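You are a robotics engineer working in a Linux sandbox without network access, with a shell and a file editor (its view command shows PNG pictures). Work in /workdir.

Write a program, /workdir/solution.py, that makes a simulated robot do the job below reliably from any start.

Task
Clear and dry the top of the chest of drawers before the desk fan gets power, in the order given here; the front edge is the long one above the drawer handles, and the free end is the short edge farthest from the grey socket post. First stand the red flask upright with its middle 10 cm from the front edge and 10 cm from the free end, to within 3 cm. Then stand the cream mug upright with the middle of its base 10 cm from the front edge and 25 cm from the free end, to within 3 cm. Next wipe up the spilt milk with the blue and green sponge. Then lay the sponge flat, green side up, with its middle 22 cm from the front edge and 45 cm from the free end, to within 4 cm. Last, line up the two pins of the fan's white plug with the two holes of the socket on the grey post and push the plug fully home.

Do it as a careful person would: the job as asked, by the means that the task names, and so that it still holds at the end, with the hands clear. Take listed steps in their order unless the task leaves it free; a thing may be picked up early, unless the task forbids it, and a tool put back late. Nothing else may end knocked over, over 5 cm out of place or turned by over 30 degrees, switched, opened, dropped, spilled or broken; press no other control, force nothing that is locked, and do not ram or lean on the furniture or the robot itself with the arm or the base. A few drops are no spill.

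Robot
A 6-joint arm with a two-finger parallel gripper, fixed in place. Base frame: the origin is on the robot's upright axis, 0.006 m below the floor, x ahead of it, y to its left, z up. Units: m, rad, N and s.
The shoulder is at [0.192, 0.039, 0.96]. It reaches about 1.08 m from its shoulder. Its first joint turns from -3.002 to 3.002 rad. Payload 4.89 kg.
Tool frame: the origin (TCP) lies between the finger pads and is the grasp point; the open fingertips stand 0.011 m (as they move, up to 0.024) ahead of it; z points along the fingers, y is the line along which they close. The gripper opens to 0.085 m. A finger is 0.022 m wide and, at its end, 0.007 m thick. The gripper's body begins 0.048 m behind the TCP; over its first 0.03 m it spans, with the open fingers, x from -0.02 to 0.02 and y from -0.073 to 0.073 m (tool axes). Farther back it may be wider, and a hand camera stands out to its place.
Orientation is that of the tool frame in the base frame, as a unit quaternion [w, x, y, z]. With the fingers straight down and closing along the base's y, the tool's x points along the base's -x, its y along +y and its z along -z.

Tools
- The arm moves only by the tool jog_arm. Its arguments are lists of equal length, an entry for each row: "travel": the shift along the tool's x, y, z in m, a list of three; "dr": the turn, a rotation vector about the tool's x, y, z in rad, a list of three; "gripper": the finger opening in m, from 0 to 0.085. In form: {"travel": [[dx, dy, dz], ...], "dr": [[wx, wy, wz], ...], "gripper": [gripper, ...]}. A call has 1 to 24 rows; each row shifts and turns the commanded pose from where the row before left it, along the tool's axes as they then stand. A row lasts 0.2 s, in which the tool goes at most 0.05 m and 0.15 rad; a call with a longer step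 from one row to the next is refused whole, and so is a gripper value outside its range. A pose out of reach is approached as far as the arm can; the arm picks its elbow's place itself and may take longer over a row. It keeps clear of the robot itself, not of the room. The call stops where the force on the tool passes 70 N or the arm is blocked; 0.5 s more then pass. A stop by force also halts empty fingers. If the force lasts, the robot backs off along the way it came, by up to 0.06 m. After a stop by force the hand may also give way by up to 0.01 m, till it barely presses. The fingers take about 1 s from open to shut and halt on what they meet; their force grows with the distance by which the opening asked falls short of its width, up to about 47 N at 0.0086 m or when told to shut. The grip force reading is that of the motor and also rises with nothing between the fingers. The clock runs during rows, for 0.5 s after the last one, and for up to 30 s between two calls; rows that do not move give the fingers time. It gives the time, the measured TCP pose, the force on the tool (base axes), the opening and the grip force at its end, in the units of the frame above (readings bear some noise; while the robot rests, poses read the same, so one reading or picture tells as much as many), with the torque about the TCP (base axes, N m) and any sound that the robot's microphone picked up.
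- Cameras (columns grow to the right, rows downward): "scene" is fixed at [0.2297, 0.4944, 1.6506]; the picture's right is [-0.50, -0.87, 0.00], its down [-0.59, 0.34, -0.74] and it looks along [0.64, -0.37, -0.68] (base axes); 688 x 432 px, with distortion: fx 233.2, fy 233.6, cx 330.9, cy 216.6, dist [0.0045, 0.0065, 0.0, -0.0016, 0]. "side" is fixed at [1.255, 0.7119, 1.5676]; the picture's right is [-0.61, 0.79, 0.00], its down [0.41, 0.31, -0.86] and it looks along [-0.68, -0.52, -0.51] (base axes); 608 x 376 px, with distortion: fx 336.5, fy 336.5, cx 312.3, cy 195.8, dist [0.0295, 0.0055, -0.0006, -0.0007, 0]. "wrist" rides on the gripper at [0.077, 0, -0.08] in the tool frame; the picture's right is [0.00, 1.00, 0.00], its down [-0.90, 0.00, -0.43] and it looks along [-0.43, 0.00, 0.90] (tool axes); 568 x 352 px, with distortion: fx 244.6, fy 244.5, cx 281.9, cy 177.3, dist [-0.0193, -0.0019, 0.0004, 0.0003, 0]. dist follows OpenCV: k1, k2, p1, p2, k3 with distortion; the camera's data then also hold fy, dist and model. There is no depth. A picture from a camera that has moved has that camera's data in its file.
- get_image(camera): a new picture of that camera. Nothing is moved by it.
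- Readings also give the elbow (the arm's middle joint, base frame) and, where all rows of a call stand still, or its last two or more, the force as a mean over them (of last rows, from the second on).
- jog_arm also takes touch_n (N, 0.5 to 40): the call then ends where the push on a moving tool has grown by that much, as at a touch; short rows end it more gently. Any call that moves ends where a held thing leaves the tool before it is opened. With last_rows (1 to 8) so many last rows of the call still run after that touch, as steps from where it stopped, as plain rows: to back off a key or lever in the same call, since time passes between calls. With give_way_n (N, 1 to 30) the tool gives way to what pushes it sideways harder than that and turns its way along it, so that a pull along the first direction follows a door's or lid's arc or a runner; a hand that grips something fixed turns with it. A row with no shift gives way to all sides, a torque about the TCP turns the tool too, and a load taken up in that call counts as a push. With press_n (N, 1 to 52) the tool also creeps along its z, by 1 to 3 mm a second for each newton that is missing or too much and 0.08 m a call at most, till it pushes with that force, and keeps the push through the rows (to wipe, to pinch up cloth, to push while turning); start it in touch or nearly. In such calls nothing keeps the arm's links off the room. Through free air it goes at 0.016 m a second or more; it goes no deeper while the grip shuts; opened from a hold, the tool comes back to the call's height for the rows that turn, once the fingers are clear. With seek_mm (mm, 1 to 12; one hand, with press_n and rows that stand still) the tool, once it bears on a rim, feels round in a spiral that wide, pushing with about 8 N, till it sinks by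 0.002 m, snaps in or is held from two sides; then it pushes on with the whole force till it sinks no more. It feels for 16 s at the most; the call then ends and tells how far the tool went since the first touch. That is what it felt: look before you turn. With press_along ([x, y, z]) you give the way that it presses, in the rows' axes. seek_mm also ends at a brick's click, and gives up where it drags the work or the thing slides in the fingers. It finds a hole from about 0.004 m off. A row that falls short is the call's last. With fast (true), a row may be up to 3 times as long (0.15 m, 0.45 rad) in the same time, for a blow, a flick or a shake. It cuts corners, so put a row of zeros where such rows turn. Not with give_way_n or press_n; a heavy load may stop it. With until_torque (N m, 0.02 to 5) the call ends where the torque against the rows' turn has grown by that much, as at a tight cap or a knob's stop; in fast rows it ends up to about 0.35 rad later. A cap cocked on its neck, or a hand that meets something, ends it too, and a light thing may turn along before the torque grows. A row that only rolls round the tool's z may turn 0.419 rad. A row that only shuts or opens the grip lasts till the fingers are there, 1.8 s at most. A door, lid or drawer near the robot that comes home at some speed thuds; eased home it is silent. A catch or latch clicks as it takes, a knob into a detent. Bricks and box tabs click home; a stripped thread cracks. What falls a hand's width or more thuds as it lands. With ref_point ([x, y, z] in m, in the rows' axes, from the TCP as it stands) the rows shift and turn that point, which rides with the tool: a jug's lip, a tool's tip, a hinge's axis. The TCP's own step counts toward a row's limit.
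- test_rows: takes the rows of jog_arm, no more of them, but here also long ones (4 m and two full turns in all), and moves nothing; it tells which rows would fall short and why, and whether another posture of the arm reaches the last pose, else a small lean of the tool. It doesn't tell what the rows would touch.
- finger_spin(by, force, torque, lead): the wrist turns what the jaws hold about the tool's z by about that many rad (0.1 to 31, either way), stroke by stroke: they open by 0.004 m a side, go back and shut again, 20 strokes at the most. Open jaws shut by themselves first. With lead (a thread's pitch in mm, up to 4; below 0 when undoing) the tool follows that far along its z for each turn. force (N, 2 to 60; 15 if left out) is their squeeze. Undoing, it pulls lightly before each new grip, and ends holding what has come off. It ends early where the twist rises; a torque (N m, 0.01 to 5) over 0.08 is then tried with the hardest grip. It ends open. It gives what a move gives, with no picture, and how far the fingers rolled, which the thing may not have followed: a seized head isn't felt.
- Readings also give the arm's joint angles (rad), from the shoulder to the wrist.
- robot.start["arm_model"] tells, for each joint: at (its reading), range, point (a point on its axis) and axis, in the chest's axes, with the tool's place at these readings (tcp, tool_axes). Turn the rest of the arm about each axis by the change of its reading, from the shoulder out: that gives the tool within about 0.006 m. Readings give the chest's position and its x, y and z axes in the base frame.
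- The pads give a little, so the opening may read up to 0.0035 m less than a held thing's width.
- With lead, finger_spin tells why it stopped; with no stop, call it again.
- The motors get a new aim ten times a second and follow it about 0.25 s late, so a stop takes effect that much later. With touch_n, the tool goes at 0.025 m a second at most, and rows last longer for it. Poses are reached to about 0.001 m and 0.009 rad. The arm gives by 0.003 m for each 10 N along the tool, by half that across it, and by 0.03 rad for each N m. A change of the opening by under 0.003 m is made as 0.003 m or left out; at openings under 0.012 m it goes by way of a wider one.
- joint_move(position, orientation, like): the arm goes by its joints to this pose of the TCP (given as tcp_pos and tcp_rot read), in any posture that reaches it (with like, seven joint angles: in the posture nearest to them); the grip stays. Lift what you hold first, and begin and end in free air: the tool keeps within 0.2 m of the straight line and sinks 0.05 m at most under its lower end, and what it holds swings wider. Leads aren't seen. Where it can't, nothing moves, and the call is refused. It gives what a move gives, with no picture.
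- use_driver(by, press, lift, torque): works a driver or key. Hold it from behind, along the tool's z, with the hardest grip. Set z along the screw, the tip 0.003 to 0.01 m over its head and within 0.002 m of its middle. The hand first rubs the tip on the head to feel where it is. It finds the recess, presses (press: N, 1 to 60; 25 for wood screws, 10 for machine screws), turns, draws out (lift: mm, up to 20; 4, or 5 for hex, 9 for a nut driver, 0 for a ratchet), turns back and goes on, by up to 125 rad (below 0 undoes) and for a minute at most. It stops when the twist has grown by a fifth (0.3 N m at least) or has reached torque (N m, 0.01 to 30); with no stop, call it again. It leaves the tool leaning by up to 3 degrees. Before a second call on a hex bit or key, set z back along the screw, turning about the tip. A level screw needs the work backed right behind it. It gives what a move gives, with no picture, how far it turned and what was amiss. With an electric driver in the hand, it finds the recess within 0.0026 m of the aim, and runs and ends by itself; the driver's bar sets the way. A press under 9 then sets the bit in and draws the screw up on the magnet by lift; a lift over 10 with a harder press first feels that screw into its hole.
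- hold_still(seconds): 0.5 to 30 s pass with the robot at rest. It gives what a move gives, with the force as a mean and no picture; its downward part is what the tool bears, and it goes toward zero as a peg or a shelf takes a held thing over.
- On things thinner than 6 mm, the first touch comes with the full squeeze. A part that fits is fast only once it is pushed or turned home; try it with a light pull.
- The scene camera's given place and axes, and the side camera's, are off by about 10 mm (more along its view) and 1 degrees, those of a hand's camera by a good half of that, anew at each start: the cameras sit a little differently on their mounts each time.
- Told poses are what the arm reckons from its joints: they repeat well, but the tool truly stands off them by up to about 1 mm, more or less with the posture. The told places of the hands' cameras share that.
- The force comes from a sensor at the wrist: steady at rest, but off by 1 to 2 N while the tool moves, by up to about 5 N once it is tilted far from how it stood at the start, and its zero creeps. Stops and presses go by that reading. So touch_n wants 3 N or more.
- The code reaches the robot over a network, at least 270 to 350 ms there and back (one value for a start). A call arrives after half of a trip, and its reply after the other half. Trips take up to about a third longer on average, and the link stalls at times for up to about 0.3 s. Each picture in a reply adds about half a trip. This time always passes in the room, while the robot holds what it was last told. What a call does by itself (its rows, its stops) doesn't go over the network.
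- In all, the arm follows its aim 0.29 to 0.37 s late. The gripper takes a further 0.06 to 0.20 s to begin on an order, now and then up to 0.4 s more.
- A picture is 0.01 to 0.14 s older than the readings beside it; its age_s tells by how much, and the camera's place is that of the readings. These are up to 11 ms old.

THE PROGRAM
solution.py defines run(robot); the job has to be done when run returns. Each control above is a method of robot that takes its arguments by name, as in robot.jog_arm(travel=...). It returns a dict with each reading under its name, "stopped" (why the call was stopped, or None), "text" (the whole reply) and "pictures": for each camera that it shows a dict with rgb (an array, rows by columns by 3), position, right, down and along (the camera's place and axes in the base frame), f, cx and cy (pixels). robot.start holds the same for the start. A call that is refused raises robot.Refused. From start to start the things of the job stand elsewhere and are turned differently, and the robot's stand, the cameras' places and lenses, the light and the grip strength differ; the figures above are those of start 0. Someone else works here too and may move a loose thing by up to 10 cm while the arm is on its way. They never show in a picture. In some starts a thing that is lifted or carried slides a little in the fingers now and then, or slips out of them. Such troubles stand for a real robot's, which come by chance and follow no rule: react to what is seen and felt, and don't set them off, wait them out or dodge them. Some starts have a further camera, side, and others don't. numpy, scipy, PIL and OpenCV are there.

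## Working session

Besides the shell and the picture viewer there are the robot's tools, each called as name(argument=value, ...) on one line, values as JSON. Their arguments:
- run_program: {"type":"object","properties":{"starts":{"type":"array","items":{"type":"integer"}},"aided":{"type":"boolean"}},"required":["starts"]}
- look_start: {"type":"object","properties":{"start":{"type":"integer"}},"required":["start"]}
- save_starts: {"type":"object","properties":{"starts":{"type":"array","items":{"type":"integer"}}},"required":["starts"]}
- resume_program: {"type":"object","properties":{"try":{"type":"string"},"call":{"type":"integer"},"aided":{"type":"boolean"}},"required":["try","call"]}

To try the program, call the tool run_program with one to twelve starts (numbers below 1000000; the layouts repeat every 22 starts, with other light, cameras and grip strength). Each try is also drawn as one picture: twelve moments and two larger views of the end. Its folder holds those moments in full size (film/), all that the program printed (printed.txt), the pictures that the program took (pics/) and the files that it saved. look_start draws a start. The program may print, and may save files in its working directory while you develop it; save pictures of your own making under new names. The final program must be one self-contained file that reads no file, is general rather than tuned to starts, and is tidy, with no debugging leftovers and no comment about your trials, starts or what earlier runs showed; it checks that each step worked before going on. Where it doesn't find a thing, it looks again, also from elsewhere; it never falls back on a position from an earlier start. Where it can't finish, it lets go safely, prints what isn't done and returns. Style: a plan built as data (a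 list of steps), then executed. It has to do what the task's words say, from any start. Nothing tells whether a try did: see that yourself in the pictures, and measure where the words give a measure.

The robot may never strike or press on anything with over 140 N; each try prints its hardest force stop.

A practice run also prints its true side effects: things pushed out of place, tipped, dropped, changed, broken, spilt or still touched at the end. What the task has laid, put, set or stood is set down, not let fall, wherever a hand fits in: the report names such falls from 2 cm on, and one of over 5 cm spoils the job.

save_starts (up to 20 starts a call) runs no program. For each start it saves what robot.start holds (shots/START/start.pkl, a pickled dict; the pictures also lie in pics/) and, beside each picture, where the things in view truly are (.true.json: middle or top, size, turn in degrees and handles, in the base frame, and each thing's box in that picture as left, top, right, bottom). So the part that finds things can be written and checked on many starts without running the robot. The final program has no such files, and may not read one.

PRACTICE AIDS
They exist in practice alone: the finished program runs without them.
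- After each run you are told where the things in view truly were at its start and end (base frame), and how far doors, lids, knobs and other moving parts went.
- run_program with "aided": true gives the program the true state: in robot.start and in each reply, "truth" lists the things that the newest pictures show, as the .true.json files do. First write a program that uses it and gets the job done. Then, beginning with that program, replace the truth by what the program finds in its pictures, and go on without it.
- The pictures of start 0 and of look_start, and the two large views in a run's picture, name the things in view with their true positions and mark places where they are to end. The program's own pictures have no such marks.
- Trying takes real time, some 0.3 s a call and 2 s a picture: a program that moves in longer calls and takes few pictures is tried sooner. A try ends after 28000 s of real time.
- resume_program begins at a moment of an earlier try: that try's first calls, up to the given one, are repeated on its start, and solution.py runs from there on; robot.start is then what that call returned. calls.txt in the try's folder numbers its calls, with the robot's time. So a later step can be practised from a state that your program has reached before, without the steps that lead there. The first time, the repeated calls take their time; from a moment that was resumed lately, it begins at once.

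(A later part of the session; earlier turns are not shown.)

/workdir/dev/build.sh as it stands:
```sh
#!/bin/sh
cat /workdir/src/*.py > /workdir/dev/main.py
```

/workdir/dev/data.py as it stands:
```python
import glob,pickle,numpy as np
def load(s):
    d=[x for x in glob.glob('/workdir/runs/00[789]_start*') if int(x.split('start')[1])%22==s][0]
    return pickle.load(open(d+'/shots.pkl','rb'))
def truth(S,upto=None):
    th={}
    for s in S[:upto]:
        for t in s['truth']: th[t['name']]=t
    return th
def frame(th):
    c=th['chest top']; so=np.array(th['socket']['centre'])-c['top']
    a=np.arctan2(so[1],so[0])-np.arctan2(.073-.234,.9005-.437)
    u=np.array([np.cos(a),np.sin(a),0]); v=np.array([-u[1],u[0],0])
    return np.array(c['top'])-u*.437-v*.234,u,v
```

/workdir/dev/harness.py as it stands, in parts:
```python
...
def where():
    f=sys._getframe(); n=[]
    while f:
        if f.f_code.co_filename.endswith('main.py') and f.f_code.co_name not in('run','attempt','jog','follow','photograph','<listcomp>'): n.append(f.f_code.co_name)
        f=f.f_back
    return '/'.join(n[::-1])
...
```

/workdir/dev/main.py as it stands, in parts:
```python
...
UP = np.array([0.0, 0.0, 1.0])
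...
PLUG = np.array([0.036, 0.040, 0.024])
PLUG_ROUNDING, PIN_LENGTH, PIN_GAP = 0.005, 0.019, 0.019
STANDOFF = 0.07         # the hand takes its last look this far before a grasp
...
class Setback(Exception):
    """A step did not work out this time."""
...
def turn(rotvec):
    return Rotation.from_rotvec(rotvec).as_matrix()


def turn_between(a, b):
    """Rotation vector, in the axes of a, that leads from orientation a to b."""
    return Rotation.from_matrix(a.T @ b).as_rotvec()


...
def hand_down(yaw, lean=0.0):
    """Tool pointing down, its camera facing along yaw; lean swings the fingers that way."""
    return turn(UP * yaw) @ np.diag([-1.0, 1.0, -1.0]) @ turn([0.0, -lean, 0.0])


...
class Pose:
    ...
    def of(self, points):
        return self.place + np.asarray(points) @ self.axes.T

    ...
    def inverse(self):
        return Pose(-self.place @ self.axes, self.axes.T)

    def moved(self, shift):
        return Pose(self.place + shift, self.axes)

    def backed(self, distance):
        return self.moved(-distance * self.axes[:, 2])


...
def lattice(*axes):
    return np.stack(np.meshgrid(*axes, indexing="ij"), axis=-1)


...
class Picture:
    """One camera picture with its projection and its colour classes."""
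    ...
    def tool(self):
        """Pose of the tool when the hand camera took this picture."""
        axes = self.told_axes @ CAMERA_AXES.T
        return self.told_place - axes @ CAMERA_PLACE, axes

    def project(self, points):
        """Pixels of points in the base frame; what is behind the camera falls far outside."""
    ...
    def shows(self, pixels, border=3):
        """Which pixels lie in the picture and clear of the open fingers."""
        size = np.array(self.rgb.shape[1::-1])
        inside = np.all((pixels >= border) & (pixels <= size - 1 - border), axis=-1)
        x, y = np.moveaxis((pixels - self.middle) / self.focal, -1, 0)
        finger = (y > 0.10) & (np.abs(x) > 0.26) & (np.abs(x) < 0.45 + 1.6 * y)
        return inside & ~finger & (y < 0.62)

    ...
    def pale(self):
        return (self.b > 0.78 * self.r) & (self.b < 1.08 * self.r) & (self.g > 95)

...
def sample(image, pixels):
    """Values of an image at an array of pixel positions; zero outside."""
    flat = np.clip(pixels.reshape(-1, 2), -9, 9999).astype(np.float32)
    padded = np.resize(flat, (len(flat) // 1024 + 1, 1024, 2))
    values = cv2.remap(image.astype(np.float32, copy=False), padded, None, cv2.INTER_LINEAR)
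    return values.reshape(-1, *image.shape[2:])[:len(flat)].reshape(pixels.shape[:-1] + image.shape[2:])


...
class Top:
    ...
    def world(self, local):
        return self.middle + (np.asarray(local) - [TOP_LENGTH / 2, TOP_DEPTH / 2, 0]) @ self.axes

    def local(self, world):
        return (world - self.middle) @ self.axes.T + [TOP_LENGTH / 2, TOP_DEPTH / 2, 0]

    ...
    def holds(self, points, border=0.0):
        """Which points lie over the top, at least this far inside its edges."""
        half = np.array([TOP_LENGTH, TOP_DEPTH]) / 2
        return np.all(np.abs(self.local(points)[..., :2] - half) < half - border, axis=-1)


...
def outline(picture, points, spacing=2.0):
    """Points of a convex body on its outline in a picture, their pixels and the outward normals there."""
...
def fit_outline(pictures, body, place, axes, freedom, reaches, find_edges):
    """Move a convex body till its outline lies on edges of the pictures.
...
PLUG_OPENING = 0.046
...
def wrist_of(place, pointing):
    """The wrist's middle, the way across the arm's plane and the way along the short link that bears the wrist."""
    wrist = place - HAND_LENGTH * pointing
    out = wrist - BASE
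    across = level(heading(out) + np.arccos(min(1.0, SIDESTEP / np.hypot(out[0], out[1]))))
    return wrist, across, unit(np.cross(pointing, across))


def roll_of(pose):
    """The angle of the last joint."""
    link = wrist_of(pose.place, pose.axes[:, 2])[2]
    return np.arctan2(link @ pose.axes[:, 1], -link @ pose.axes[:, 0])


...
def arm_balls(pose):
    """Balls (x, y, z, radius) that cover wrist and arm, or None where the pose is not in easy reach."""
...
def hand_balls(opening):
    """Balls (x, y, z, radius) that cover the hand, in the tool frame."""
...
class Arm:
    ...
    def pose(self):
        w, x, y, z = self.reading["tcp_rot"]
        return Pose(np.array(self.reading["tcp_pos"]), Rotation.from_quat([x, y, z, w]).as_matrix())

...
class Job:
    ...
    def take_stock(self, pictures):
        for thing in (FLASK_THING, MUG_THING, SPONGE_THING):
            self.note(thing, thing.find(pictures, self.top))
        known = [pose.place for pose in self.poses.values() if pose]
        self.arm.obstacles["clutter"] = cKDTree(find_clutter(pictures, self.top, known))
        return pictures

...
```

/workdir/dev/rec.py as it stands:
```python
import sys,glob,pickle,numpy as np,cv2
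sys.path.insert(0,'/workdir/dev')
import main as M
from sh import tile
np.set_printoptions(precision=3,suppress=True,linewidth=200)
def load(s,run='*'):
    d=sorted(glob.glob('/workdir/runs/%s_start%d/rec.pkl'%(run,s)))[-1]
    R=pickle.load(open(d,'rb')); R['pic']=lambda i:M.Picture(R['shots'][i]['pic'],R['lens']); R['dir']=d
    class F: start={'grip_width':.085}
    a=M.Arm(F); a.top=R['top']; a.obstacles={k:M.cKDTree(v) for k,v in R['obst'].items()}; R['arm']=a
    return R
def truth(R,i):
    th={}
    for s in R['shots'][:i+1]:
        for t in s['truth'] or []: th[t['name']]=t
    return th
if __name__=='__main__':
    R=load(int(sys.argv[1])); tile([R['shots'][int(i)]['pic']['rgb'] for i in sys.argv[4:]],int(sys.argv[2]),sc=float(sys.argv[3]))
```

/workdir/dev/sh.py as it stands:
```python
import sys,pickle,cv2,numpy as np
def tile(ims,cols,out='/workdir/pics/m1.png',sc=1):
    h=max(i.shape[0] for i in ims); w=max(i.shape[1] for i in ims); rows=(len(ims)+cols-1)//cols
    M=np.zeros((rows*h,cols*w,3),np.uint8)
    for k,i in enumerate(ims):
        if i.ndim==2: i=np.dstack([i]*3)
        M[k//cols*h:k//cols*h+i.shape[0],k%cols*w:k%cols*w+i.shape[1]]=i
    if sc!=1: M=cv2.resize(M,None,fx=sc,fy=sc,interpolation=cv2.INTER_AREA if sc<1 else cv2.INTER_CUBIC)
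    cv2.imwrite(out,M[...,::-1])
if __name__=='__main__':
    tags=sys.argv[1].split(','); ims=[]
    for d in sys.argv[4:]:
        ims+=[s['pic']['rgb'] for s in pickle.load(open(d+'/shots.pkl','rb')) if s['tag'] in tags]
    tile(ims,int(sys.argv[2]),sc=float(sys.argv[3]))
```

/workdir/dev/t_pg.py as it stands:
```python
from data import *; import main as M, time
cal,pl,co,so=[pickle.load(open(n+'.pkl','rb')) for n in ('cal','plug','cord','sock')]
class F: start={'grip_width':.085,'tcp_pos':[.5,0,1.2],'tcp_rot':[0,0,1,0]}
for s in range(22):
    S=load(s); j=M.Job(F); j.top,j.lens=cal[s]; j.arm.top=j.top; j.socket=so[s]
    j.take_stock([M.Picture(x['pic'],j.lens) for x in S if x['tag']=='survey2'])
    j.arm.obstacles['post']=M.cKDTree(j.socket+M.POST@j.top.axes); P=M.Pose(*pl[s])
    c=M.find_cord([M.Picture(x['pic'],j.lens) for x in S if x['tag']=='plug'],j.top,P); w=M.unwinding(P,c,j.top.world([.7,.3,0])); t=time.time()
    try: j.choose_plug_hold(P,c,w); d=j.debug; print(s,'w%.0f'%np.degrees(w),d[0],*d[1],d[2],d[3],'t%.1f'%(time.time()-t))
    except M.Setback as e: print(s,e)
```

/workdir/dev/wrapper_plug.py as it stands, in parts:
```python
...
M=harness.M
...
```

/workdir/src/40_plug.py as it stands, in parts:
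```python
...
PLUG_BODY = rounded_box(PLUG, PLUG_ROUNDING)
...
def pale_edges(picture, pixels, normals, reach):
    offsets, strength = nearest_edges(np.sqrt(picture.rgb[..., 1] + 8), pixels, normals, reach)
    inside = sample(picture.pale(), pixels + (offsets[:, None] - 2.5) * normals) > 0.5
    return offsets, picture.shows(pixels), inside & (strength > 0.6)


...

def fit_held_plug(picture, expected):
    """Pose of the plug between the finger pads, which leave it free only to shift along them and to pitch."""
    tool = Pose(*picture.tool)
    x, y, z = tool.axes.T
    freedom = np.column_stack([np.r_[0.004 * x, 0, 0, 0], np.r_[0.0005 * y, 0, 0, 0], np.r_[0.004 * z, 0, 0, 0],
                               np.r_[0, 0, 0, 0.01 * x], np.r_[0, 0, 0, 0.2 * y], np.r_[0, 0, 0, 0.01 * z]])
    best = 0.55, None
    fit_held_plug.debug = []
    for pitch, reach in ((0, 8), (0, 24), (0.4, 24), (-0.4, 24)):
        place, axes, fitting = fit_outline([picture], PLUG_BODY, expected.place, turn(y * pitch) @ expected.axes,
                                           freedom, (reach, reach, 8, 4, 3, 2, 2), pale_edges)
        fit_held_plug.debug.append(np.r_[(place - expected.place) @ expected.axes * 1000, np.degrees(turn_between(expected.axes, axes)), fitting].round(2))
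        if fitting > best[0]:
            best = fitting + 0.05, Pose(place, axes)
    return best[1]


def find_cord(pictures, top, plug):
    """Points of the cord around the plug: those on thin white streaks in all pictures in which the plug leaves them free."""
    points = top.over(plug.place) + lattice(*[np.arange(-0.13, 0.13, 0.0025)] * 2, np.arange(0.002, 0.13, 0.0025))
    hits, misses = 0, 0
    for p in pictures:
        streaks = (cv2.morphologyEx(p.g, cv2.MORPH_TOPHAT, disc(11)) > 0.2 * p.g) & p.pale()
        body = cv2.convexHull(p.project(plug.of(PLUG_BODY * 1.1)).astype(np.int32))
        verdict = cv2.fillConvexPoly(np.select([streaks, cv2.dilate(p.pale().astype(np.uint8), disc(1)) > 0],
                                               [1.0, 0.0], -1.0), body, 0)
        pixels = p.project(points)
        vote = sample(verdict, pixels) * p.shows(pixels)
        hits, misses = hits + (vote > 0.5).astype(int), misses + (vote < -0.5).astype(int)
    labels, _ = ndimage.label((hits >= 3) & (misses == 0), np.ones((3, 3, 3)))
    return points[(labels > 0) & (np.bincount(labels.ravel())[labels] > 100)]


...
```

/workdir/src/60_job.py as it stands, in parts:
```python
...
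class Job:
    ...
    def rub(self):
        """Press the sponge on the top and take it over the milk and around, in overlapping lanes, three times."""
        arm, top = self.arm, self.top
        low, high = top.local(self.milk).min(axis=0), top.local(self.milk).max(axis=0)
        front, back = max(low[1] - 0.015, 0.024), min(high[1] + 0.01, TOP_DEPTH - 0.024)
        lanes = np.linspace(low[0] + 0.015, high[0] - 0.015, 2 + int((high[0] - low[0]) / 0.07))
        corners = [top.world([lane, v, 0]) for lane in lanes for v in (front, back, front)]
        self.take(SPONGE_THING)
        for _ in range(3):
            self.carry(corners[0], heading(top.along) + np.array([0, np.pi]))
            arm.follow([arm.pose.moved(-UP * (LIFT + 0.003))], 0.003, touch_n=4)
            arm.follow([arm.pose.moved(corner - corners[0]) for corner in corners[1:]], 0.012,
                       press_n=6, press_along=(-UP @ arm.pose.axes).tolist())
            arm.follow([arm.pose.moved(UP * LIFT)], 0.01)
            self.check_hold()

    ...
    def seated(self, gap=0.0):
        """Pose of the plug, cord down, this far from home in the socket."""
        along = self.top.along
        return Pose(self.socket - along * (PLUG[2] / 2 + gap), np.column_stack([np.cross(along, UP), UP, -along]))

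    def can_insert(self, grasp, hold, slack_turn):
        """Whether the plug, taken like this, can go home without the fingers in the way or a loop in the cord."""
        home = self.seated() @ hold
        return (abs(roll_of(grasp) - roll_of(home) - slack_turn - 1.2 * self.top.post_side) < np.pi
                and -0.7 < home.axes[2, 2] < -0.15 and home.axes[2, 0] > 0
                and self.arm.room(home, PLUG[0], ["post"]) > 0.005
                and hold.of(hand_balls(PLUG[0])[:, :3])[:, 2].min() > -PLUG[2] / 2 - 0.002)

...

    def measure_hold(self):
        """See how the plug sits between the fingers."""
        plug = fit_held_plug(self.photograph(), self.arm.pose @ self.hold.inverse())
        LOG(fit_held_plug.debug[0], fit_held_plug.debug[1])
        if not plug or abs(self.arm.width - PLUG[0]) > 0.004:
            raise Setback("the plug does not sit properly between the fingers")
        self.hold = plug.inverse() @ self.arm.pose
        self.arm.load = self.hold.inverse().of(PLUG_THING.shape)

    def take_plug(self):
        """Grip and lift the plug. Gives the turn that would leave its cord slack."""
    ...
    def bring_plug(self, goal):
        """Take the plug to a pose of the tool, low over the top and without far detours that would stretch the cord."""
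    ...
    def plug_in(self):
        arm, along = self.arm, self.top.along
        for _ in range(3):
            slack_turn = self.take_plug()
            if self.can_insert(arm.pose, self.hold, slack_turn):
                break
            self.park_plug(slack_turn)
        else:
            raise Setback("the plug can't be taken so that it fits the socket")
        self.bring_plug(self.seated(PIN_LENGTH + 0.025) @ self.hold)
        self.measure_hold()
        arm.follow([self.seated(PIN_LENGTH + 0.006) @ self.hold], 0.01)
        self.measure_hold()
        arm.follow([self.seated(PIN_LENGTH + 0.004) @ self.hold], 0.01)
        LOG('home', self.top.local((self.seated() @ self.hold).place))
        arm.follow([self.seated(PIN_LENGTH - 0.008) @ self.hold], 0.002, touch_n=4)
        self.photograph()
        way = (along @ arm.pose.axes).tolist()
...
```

```bash
cd /workdir/dev && cat > t_x.py <<'E'
from data import *; import main as M, cv2
from sh import tile
cal,pl,co,so=[pickle.load(open(n+'.pkl','rb')) for n in ('cal','plug','cord','sock')]
ims=[]
for s in range(22):
    S=load(s); top,lens=cal[s]; P=M.Pose(*pl[s])
    ps=[M.Picture(x['pic'],lens) for x in S if x['tag']=='survey2']
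    p=min(ps,key=lambda p:np.linalg.norm(top.local(p.place)-[.8,.02,.5]))
    g=top.world(M.lattice(np.arange(.55,.93,.0015),np.arange(.33,-.04,-.0015),[.02]))[:,:,0].transpose(1,0,2)
    im=M.sample(p.rgb,p.project(g)).clip(0,255).astype(np.uint8).copy(); cv2.putText(im,str(s),(2,16),0,.6,(0,255,0),2); ims.append(im)
tile(ims,6)
E
python3 t_x.py; python3 t_pg.py
```

```text
0 w69 0.0 -90 20 0 0 0 0.04 0 0 True 0.0 t1.8
1 w278 4.76 90 0 0 0 -0.008 0.027 0 3 False 1.3 t2.3
2 w-66 3.27 90 0 0 0 0 0.026 0 0 False 0.5 t3.8
3 w-107 2.53 -90 20 0 -20 0.008 0.023 0 70 True 0.0 t1.8
4 w111 0.25 -90 40 0 0 0 0.025 0 0 True 0.0 t1.6
5 w137 0.0 -90 20 0 0 0 0.039 0 0 True 0.0 t1.8
6 w164 0.72 -90 10 -12 0 0 0.033 0 0 True 0.0 t1.8
7 w-45 3.87 90 0 -12 0 0 0.02 0 0 False 0.5 t3.2
8 w229 3.2 -90 10 12 0 -0.008 0.035 14 1 True 0.0 t2.0
9 w-106 2.65 -90 20 0 -20 0.008 0.02 0 88 True 0.0 t1.9
10 w18 6.23 90 -60 -24 -20 0 0.009 0 0 False 0.0 t2.1
11 w79 0.0 -90 20 0 0 0 0.041 0 0 True 0.0 t1.5
12 w241 4.72 90 0 0 0 -0.008 0.042 0 2 False 1.3 t4.3
13 w220 2.8 -90 10 -24 20 -0.008 0.013 0 0 True 0.0 t2.5
14 w-38 1.8 -90 10 24 0 -0.008 0.012 0 0 True 0.0 t1.9
15 w-3 1.2 -90 20 24 0 0 0.015 0 0 True 0.0 t2.1
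16 w-98 1.25 -90 40 0 -20 0 0.015 0 0 True 0.0 t1.6
17 w63 0.0 -90 20 0 0 0 0.042 0 0 True 0.0 t1.7
18 w57 0.0 -90 20 0 0 0 0.041 0 0 True 0.0 t1.5
19 w196 4.61 -90 10 -24 20 0.008 0.025 13 0 True 0.0 t2.2
20 w-29 0.0 -90 20 0 0 0 0.026 0 0 True 0.0 t2.0
21 w69 0.0 -90 20 0 0 0 0.042 0 0 True 0.0 t1.6
```

View /workdir/pics/m1.png

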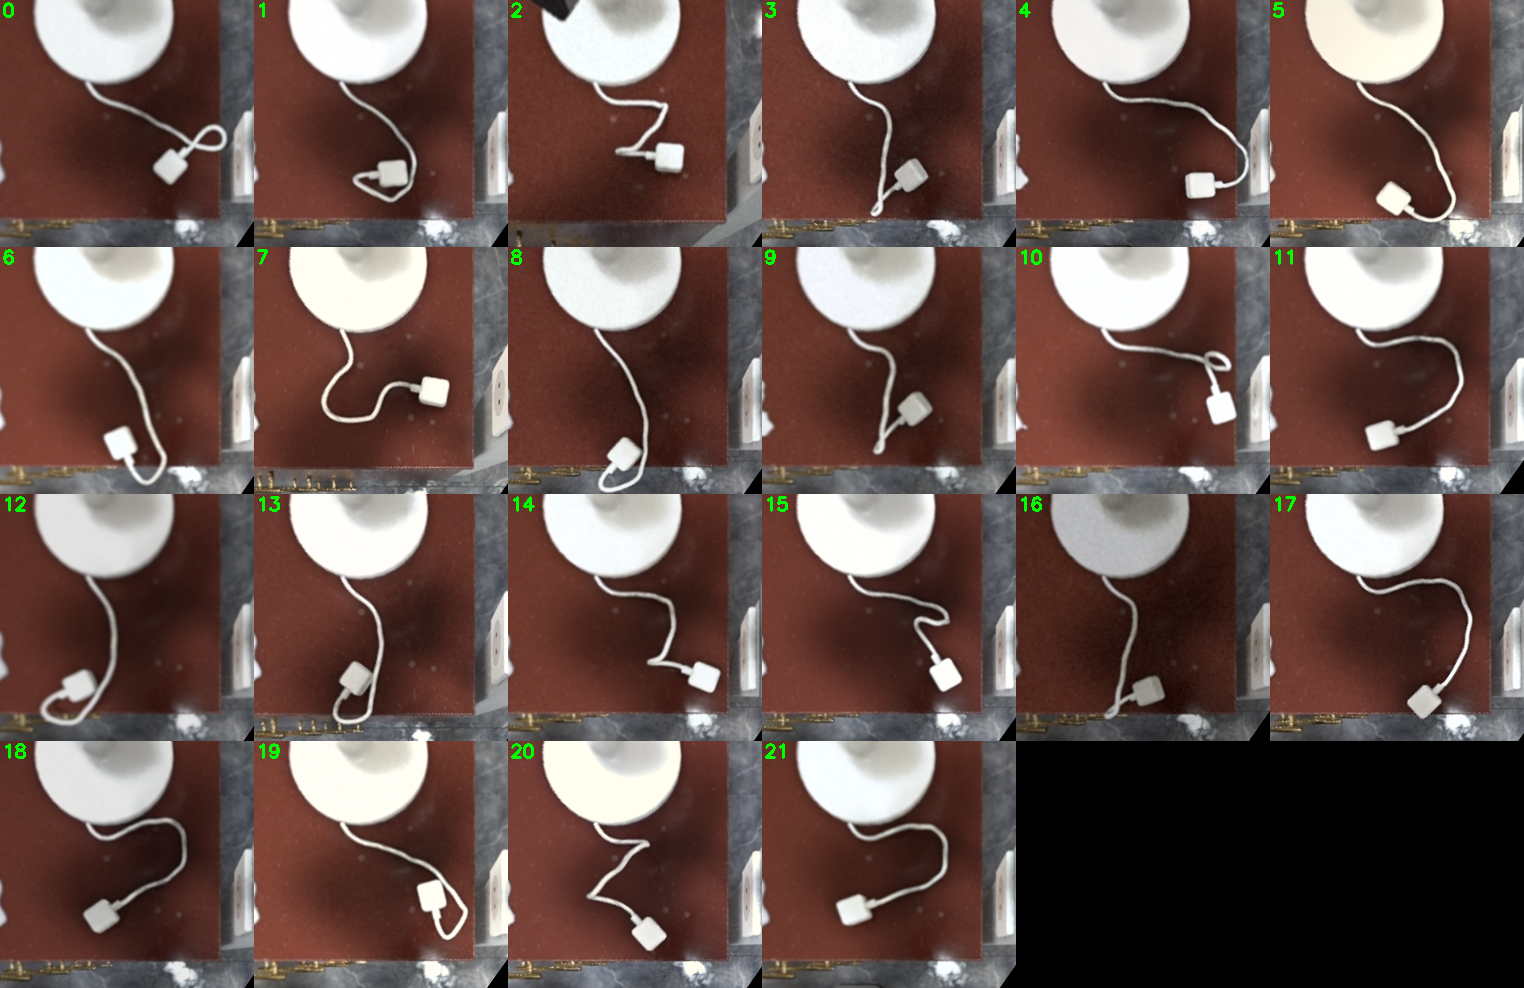

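```bash
cd /workdir && cp -r src dev/src_bak1 && python3 - <<'E'
import re
p='src/60_job.py'; s=open(p).read()
a=s.index('    def can_insert('); b=s.index('    def measure_hold(')
s=s[:a]+'''    def can_insert(self, hold):
        """Whether the plug, held like this, can go home without the hand in the way."""
        home = self.seated() @ hold
        return (-0.85 < home.axes[2, 2] < 0.05 and self.arm.room(home, PLUG[0], ["post"]) > 0.005
                and hold.of(hand_balls(PLUG[0])[:, :3])[:, 2].min() > -PLUG[2] / 2 + 0.004)

    def choose_plug_hold(self, plug, cord, slack_turn):
        """How to take the plug by its sides, clear of post and cord, so that it can go straight into the socket."""
        best = np.inf, None
        for yaw, lean, shift in itertools.product((-90, 90), range(-50, 51, 10), (0, 0.008, -0.008)):
            axes = hand_down(np.radians(yaw), np.radians(lean))
            hold = Pose(np.array([0, shift, 0]), axes).backed(0.016)
            if not self.can_insert(hold):
                continue
            home = self.seated() @ hold
            for cant, skew in [(0, 0), (10, 0), (-10, 0), (20, 0), (-20, 0), (0, 10), (0, -10), (0, 20), (0, -20)]:
                askew = turn(UP * np.radians(skew)) @ axes @ turn([np.radians(cant), 0, 0])
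                grasp = plug @ Pose(np.array([0, shift, 0]), askew).backed(0.016 - 0.0002 * abs(cant))
                opening = PLUG_OPENING + 0.0003 * (abs(skew) + abs(cant) / 2)
                room = min(self.arm.room(grasp.backed(d), opening) for d in (0, 0.03, STANDOFF))
                if room < 0.002 or grasp.of(hand_balls(PLUG[0])[:, :3])[:, 2].min() < self.top.height + 0.007:
                    continue
                x, y, z = np.abs(grasp.inverse().of(cord) + [0, 0, 0.1]).T
                pinched = np.sum((x < 0.012) & (y < opening / 2 + 0.005) & (z < 0.123))
                brushed = np.sum((x < 0.025) & (y < 0.07) & (z < 0.09))
                wound = abs(roll_of(grasp) - roll_of(home) - slack_turn - 1.2 * self.top.post_side) > np.pi
                cost = (abs(cant) / 10 + abs(skew) / 15 + abs(shift) * 60 + 200 * max(0.012 - room, 0) + 1.5 * wound
                        + np.sqrt(pinched) / 2 + np.sqrt(brushed) / 8 + abs(home.axes[2, 2] + 0.38))
                if cost < best[0]:
                    best = cost, (grasp, hold, opening)
                    self.debug = round(cost, 2), (yaw, lean, cant, skew, shift, round(room, 3), pinched, brushed), wound, round(roll_of(grasp), 1)
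        if not best[1]:
            raise Setback("there is no room to take the plug")
        return best[1]

'''+s[b:]
a=s.index('        for _ in range(3):\n            slack_turn = self.take_plug()'); b=s.index('        self.bring_plug(self.seated(PIN_LENGTH + 0.025)')
s=s[:a]+'        self.take_plug()\n'+s[b:]
open(p,'w').write(s)
E
sh dev/build.sh; cd dev; python3 t_pg.py; cat > t_x.py <<'E'
from rec import *
R=load(14); P=[c for c in R['calls'] if c[0]=='find_plug'][-1][2]; p=R['pic'](28)
px=p.project(P.of(M.PLUG_BODY*.8)); print(p.shows(px).mean(), M.sample(p.pale(),px).mean(), M.sample(p.rgb,px)[::16].round())
j=M.Job(type('F',(),{'start':{'grip_width':.036}})); j.arm=R['arm']; j.top=R['top']; j.socket=R['socket']
for yaw in (-90,90): print(yaw,[(l,int(j.can_insert(M.Pose(np.zeros(3),M.hand_down(np.radians(yaw),np.radians(l))).backed(.016)))) for l in range(-60,61,10)])
E
python3 t_x.py; ./lg 10 '^hold' 1
```

```text
0 w69 0.04 -90 20 0 0 0 0.04 0 0 False -0.2 t0.5
1 w278 6.69 90 -10 0 20 -0.008 0.002 6 0 True -0.0 t0.4
2 w-66 1.44 90 -10 0 0 -0.008 0.008 0 0 False 0.6 t0.5
3 w-107 1.77 90 -50 0 0 0.008 0.015 0 52 False 0.1 t0.4
4 w111 0.26 -90 40 0 0 0 0.025 0 0 False 0.4 t0.5
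5 w137 0.04 -90 20 0 0 0 0.039 0 0 False 1.2 t0.5
6 w164 1.21 -90 10 -10 0 0 0.034 0 0 False 1.9 t0.5
7 w-45 2.48 90 -10 -10 0 -0.008 0.008 0 0 False 0.9 t0.4
8 w229 2.69 90 -10 0 0 -0.008 0.041 1 0 True -0.1 t0.4
9 w-106 1.8 90 -40 0 0 0 0.015 0 152 False 0.1 t0.4
10 there is no room to take the plug
11 w79 0.04 -90 20 0 0 0 0.041 0 0 False 0.4 t0.4
12 w241 2.31 -90 10 0 0 -0.008 0.042 0 1 True -2.9 t0.4
13 w220 3.42 90 -10 0 0 -0.008 0.033 0 97 True -0.1 t0.4
14 w-38 3.15 90 -10 -20 0 -0.008 0.01 0 0 False 0.8 t0.4
15 w-3 2.21 -90 10 20 0 0 0.017 0 0 False -1.6 t0.5
16 w-98 1.41 90 -50 0 -10 0 0.022 0 8 False 0.3 t0.4
17 w63 0.04 -90 20 0 0 0 0.042 0 0 False -0.3 t0.5
18 w57 0.04 -90 20 0 0 0 0.041 0 0 False 0.2 t0.4
19 there is no room to take the plug
20 w-29 0.04 -90 20 0 0 0 0.026 0 0 False -1.8 t0.5
21 w69 0.04 -90 20 0 0 0 0.042 0 0 False 0.4 t0.4
1.0 0.88671875 [[240. 241. 238.]
 [213. 211. 207.]
 [183. 181. 175.]
 [189. 187. 182.]
 [249. 251. 252.]
 [248. 249. 249.]
 [250. 252. 251.]
 [248. 249. 251.]]
-90 [(-60, 0), (-50, 0), (-40, 0), (-30, 0), (-20, 0), (-10, 0), (0, 0), (10, 1), (20, 1), (30, 1), (40, 1), (50, 1), (60, 0)]
90 [(-60, 0), (-50, 1), (-40, 1), (-30, 1), (-20, 1), (-10, 1), (0, 0), (10, 0), (20, 0), (30, 0), (40, 0), (50, 0), (60, 0)]
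hold 21.0 6.28 90 -60 -24 -20 0 0.009 0 0 False 0.0 [0.92 1.06]
```

```bash
cd /workdir/dev && cat > why.py <<'E'
from data import *; import main as M, time
cal,pl,co,so=[pickle.load(open(n+'.pkl','rb')) for n in ('cal','plug','cord','sock')]
class F: start={'grip_width':.085,'tcp_pos':[.5,0,1.2],'tcp_rot':[0,0,1,0]}
def job(s):
    S=load(s); j=M.Job(F); j.top,j.lens=cal[s]; j.arm.top=j.top; j.socket=so[s]
    j.take_stock([M.Picture(x['pic'],j.lens) for x in S if x['tag']=='survey2'])
    j.arm.obstacles['post']=M.cKDTree(j.socket+M.POST@j.top.axes); return j,M.Pose(*pl[s]),S
def why(a,pose,op,ign=()):
    w,ac,l=M.wrist_of(pose.place,pose.axes[:,2]); ab=M.arm_balls(pose)
    if ab is None: return 'IK(q6 %.1f sing %.2f len %.2f)'%(M.roll_of(pose),pose.axes[:,2]@ac,np.linalg.norm(w-.1*l-.134*ac-M.BASE))
    h=M.hand_balls(op); m=np.vstack([ab[:,:3],pose.of(h[:,:3])]); r=np.r_[ab[:,3],h[:,3]]; best=(9,)
    G={n:t.query(m)[0]-r for n,t in a.obstacles.items() if n not in ign}; G['top']=np.where(a.top.holds(m,-.05)&(r>.01),m[:,2]-a.top.height-r,9)
    n=min(G,key=lambda n:G[n].min()); i=G[n].argmin()
    return '%.3f:%s:%s'%(G[n][i],n[:4],'arm%d'%i if i<len(ab) else '%.2f,%.2f'%tuple(h[i-len(ab),[0,2]]))
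if __name__=='__main__':
  for s in (1,19,10,14):
    j,P,S=job(s); print(s,j.top.local(P.place).round(3),(j.top.axes@P.axes).round(2)[:,1])
    for yaw in (-90,90):
        print('  ',yaw,*['%d>%s'%(l,why(j.arm,P@M.Pose(np.zeros(3),M.hand_down(np.radians(yaw),np.radians(l))).backed(.016),.046)) for l in (-30,-10,10,30)])
  for yaw,sg in ((-90,1),(90,-1)): print(*['%d>%s'%(l,why(j.arm,j.seated()@M.Pose(np.zeros(3),M.hand_down(np.radians(yaw),np.radians(l*sg))).backed(.016),.036,['post'])) for l in (-10,0,5,10,30,60)])
E
python3 why.py
```

```text
1 [0.76  0.069 0.03 ] [ 0.95  0.11 -0.3 ]
   -90 -30>0.041:top:0.00,-0.01 -10>0.013:post:0.08,-0.10 10>-0.015:post:0.08,-0.10 30>-0.053:post:arm0
   90 -30>-0.053:post:arm0 -10>-0.002:post:arm0 10>0.042:top:0.00,-0.01 30>0.041:top:0.00,-0.01
19 [0.817 0.095 0.032] [-0.24  0.97  0.03]
   -90 -30>-0.006:post:0.00,-0.08 -10>0.000:post:0.00,-0.08 10>-0.006:clut:arm0 30>-0.039:clut:arm0
   90 -30>-0.039:clut:arm0 -10>-0.006:clut:arm0 10>0.000:post:0.00,-0.08 30>-0.006:post:0.00,-0.08
10 [0.857 0.088 0.032] [ 0.31 -0.95 -0.02]
   -90 -30>-0.040:clut:arm1 -10>-0.018:post:0.00,-0.08 10>-0.021:post:0.00,-0.14 30>-0.029:post:0.00,-0.10
   90 -30>-0.029:post:0.00,-0.10 -10>-0.021:post:0.00,-0.14 10>-0.018:post:0.00,-0.08 30>-0.040:clut:arm1
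14 [0.844 0.055 0.031] [ 0.93 -0.37  0.02]
   -90 -30>0.009:post:0.08,-0.10 -10>-0.018:post:0.08,-0.10 10>-0.021:post:0.06,-0.11 30>-0.042:post:0.00,-0.14
   90 -30>-0.042:post:0.00,-0.14 -10>-0.022:post:-0.04,-0.13 10>0.007:post:-0.04,-0.10 30>0.023:clut:arm0
-10>-0.066:top:arm2 0>IK(q6 3.1 sing -0.72 len 0.52) 5>IK(q6 -3.1 sing -0.71 len 0.51) 10>0.023:top:arm2 30>0.068:clut:arm0 60>0.031:clut:arm0
-10>-0.066:top:arm2 0>-0.024:top:arm2 5>-0.001:top:arm2 10>0.023:top:arm2 30>0.068:clut:arm0 60>0.031:clut:arm0
```

```bash
cd /workdir && python3 - <<'E'
p='src/40_plug.py'; s=open(p).read()
a=s.index('def fit_held_plug('); b=s.index('def find_cord(')
s=s[:a]+'''def held_edges(picture, pixels, normals, reach):
    """Edges of a white thing in the hand. Where the fingers shade it, a missing edge doesn't count against it."""
    offsets, _, clear = pale_edges(picture, pixels, normals, reach)
    shaded = (np.abs(normals[:, 0]) > 0.7) & (pixels[:, 1] > picture.middle[1] + 0.11 * picture.focal[1])
    return offsets, ~shaded | (clear & held_edges.use), clear
held_edges.use = True


def fit_held_plug(picture, expected):
    """Pose of the plug between the finger pads, which leave it free only to shift along them and to pitch."""
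    x, y, z = picture.tool[1].T
    freedom = np.column_stack([np.r_[0.004 * x, 0, 0, 0], np.r_[0.0005 * y, 0, 0, 0], np.r_[0.004 * z, 0, 0, 0],
                               np.r_[0, 0, 0, 0.01 * x], np.r_[0, 0, 0, 0.2 * y], np.r_[0, 0, 0, 0.01 * z]])
    best = 0.6, None
    fit_held_plug.debug = []
    for pitch, reach in [(0, 8)] + [(pitch, 24) for pitch in (0, 0.3, -0.3, 0.6, -0.6)]:
        place, axes, fitting = fit_outline([picture], PLUG_BODY, expected.place, turn(y * pitch) @ expected.axes,
                                           freedom, (reach, reach, 8, 4, 3, 2, 2), held_edges)
        fit_held_plug.debug.append(np.r_[np.degrees(turn_between(expected.axes, axes)[0]).round(), round(fitting, 2)])
        if fitting > best[0]:
            best = fitting + 0.05, Pose(place, axes)
    return best[1]


'''+s[b:]
open(p,'w').write(s)
E
sh dev/build.sh; cd dev; cat > t_held.py <<'E'
from rec import *
for s in map(int,sys.argv[1:]):
  R=load(s)
  for c in R['calls']:
    if c[0]=='fit_held_plug':
        p=R['pic'](c[1]); t=[x for x in R['shots'][c[1]]['truth'] or [] if x['name']=='desk fan plug']; o=[]
        for use in (True,False):
            M.held_edges.use=use; P=M.fit_held_plug(p,c[3][0])
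            o+=[((P.of([0,0,-.0095])-t[0]['centre'])@p.tool[1]*1000).round(1),(np.degrees(np.arccos(P.axes[2,2]))-t[0]['tilt']).round(1)] if P else [None]
            o+=[max(d[1] for d in M.fit_held_plug.debug),'|']
        print(s,c[1],*o)
E
python3 t_held.py 1 2 3 10 11 12
```

```text
1 30 [-3.  -1.   2.8] -5.7 0.85 | [-2.7 -0.9  2.7] -4.3 0.85 |
1 35 [-5.  -0.   3.3] 0.9 0.83 | [-2.4  0.1  1.6] -0.6 0.77 |
2 30 None 0.57 | [ 0.2 -3.9  1.2] 11.8 0.61 |
3 30 [-1.3 -0.1  0.8] 1.8 0.87 | [-2.9 -1.3  2.6] 0.2 0.9 |
3 34 [-4.6 -0.2  4.8] -3.6 0.75 | [-3.5 -0.1 17. ] 26.1 0.92 |
3 35 [-5.5 -0.4  5.6] -3.6 0.87 | [-7.5 -0.5  7.7] -5.9 0.91 |
10 31 [-0.5  0.3  0. ] 3.4 0.73 | [-1.9 -1.1  3.8] -2.6 0.66 |
10 34 [-0.5 -0.7  0.8] -0.2 0.94 | [-1.4 -0.9  4.1] -15.7 0.91 |
10 42 [-0.3  0.   1.2] -0.8 0.84 | [-3.5 -0.   4.7] 3.6 0.75 |
10 49 [-1.4 -0.5  0.7] -0.4 0.95 | [-5.  -0.6  4.6] -5.6 0.97 |
10 50 [-1.3 -0.7  1.1] -0.9 0.88 | [-4.8 -0.8  5. ] -6.0 0.89 |
11 39 [-1.  -0.2  1.5] -0.7 0.86 | [-1.2 -0.1  1.7] -0.3 0.84 |
11 47 [-1.4  0.7  2.2] 0.6 0.87 | [-1.5  0.7  2.2] 0.4 0.87 |
11 48 [-0.8  0.6  2.4] 0.1 0.87 | [-0.9  0.6  2.5] -0.1 0.89 |
12 30 [-2.4  0.5 -0.2] 8.8 0.75 | [ 1.7 -0.2  2.4] -25.0 0.71 |
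```

```bash
cd /workdir/dev; cat > held.py <<'E'
from rec import *
ims=[]
for a in sys.argv[1:]:
    s,i=map(int,a.split(':')); R=load(s); c=[c for c in R['calls'] if c[0]=='fit_held_plug' and c[1]==i][0]
    p=R['pic'](i); o=np.array([212,150]); Z=3; im=cv2.resize(p.rgb.clip(0,255).astype(np.uint8)[150:290,212:352],None,fx=Z,fy=Z,interpolation=cv2.INTER_CUBIC)
    P=M.fit_held_plug(p,*c[3]) or c[3][0]; t=[x for x in R['shots'][i]['truth'] or [] if x['name']=='desk fan plug']
    Ps=[(P,(0,255,0))]+([(P.moved(t[0]['centre']-P.of([0,0,-.0095])),(255,0,255))] if t else [])
    for Q,col in Ps:
        for q in np.vstack([M.outline(p,Q.of(M.PLUG_BODY),6)[1],p.project(Q.of(M.PIN_TIPS))]): cv2.circle(im,tuple((((q+.5)-o)*Z-.5).round().astype(int).tolist()),1,col,-1)
    cv2.putText(im,a,(2,14),0,.5,(255,255,0),1); ims.append(im)
tile(ims,min(4,len(ims)))
E
python3 held.py 3:34 1:35 10:49 11:47
```

```text
(no output)
```

View /workdir/pics/m1.png

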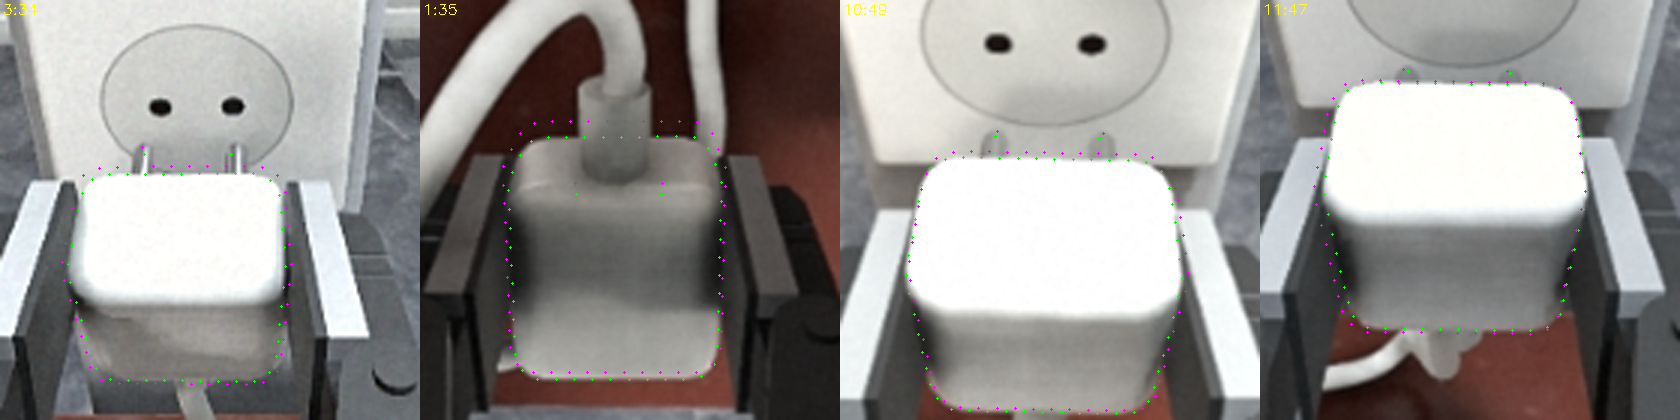

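```bash
cd /workdir/dev; ./lg 11 '^home' 8 330 | grep -v PIC;  ./lg 3 '^home' 8 330 | grep -v PIC; cat > t_x.py <<'E'
from rec import *
for s in (3,11):
  R=load(s); th=truth(R,len(R['shots'])-1); print(R['top'].local(R['socket']),[R['top'].local(np.array(th[n]['centre'])).round(4) for n in ('socket','desk fan plug')],th['socket']['size'])
import pickle; print(pickle.load(open('/workdir/shots/0/start.pkl','rb')).keys())
E
python3 t_x.py
```

```text
home [0.8627 0.0767 0.1364]
126 plug_in t268 [0.8481 0.077 0.136 ] F [ 0.4 -0.9 -2.1] g 0.0365 52 q6 -2.83 {'touch_n': 4} ["stopped in row 7: TOUCH; the commanded pose now lies on the row's line, as far along as the tool got"]
128 plug_in t279 [0.8653 0.0764 0.1355] F [1.3 2.5 1.3] g 0.0358 52 q6 -2.83 {'press_n': 45, 'seek_mm': 4} ['the tool went since the first touch: [-0.0009, -0.0131, -0.0003]', 'heard: snap', 'stopped in row 10: it sank and bears again, or is held from two sides; the commanded pose is now the measured one']
!! Setback in trying to plug in the fan: stopped in row 10: it sank and bears again, or is held from two sides; the commanded pose is now the measured one
129 let_go t280 [0.8653 0.0765 0.1355] F [-1.7 2.5 -0.2] g 0.0358 52 q6 -2.83 {'touch_n': 3.0} ["stopped in row 1: TOUCH; the commanded pose now lies on the row's line, as far along as the tool got"]
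130 let_go/grip t282 [0.8661 0.0769 0.1353] F [ 0.4 -0.8 -1.5] g 0.0851 0 q6 -2.83 
131 let_go t284 [0.8016 0.0765 0.16 ] F [-0.2 -1.6 -1.9] g 0.0851 0 q6 -2.77 
home [0.86 0.0754 0.1542]
102 plug_in t218 [0.845 0.0758 0.154 ] F [-0.7 -1.9 -0.5] g 0.0369 46 q6 -2.72 {'touch_n': 4} ["stopped in row 8: TOUCH; the commanded pose now lies on the row's line, as far along as the tool got"]
104 plug_in t237 [0.8618 0.0759 0.1498] F [ 5.9 28.8 0.6] g 0.0361 44 q6 -2.69 {'press_n': 45, 'seek_mm': 4} ['the tool went since the first touch: [-0.0017, -0.0167, -0.0044]']
106 plug_in t240 [0.8675 0.0759 0.1497] F [ 5.9 49.2 2.6] g 0.0361 44 q6 -2.69 {'press_n': 52} ['heard: snap']
108 plug_in/grip t243 [0.8674 0.076 0.1496] F [-0.8 -2.8 0.7] g 0.06 0 q6 -2.69 
[0.893 0.076 0.13 ] [array([0.904, 0.076, 0.13 ]), array([0.89 , 0.076, 0.13 ])] [0.084, 0.084, 0.022]
[0.892 0.077 0.129] [array([0.903, 0.076, 0.13 ]), array([0.89 , 0.077, 0.13 ])] [0.084, 0.084, 0.022]
dict_keys(['stopped', 'text', 'time', 'tcp_pos', 'tcp_rot', 'wrist_force', 'moment', 'grip_width', 'finger_force', 'joint angles', 'elbow', 'chest position', 'chest axes', 'pictures', 'arm_model'])
```

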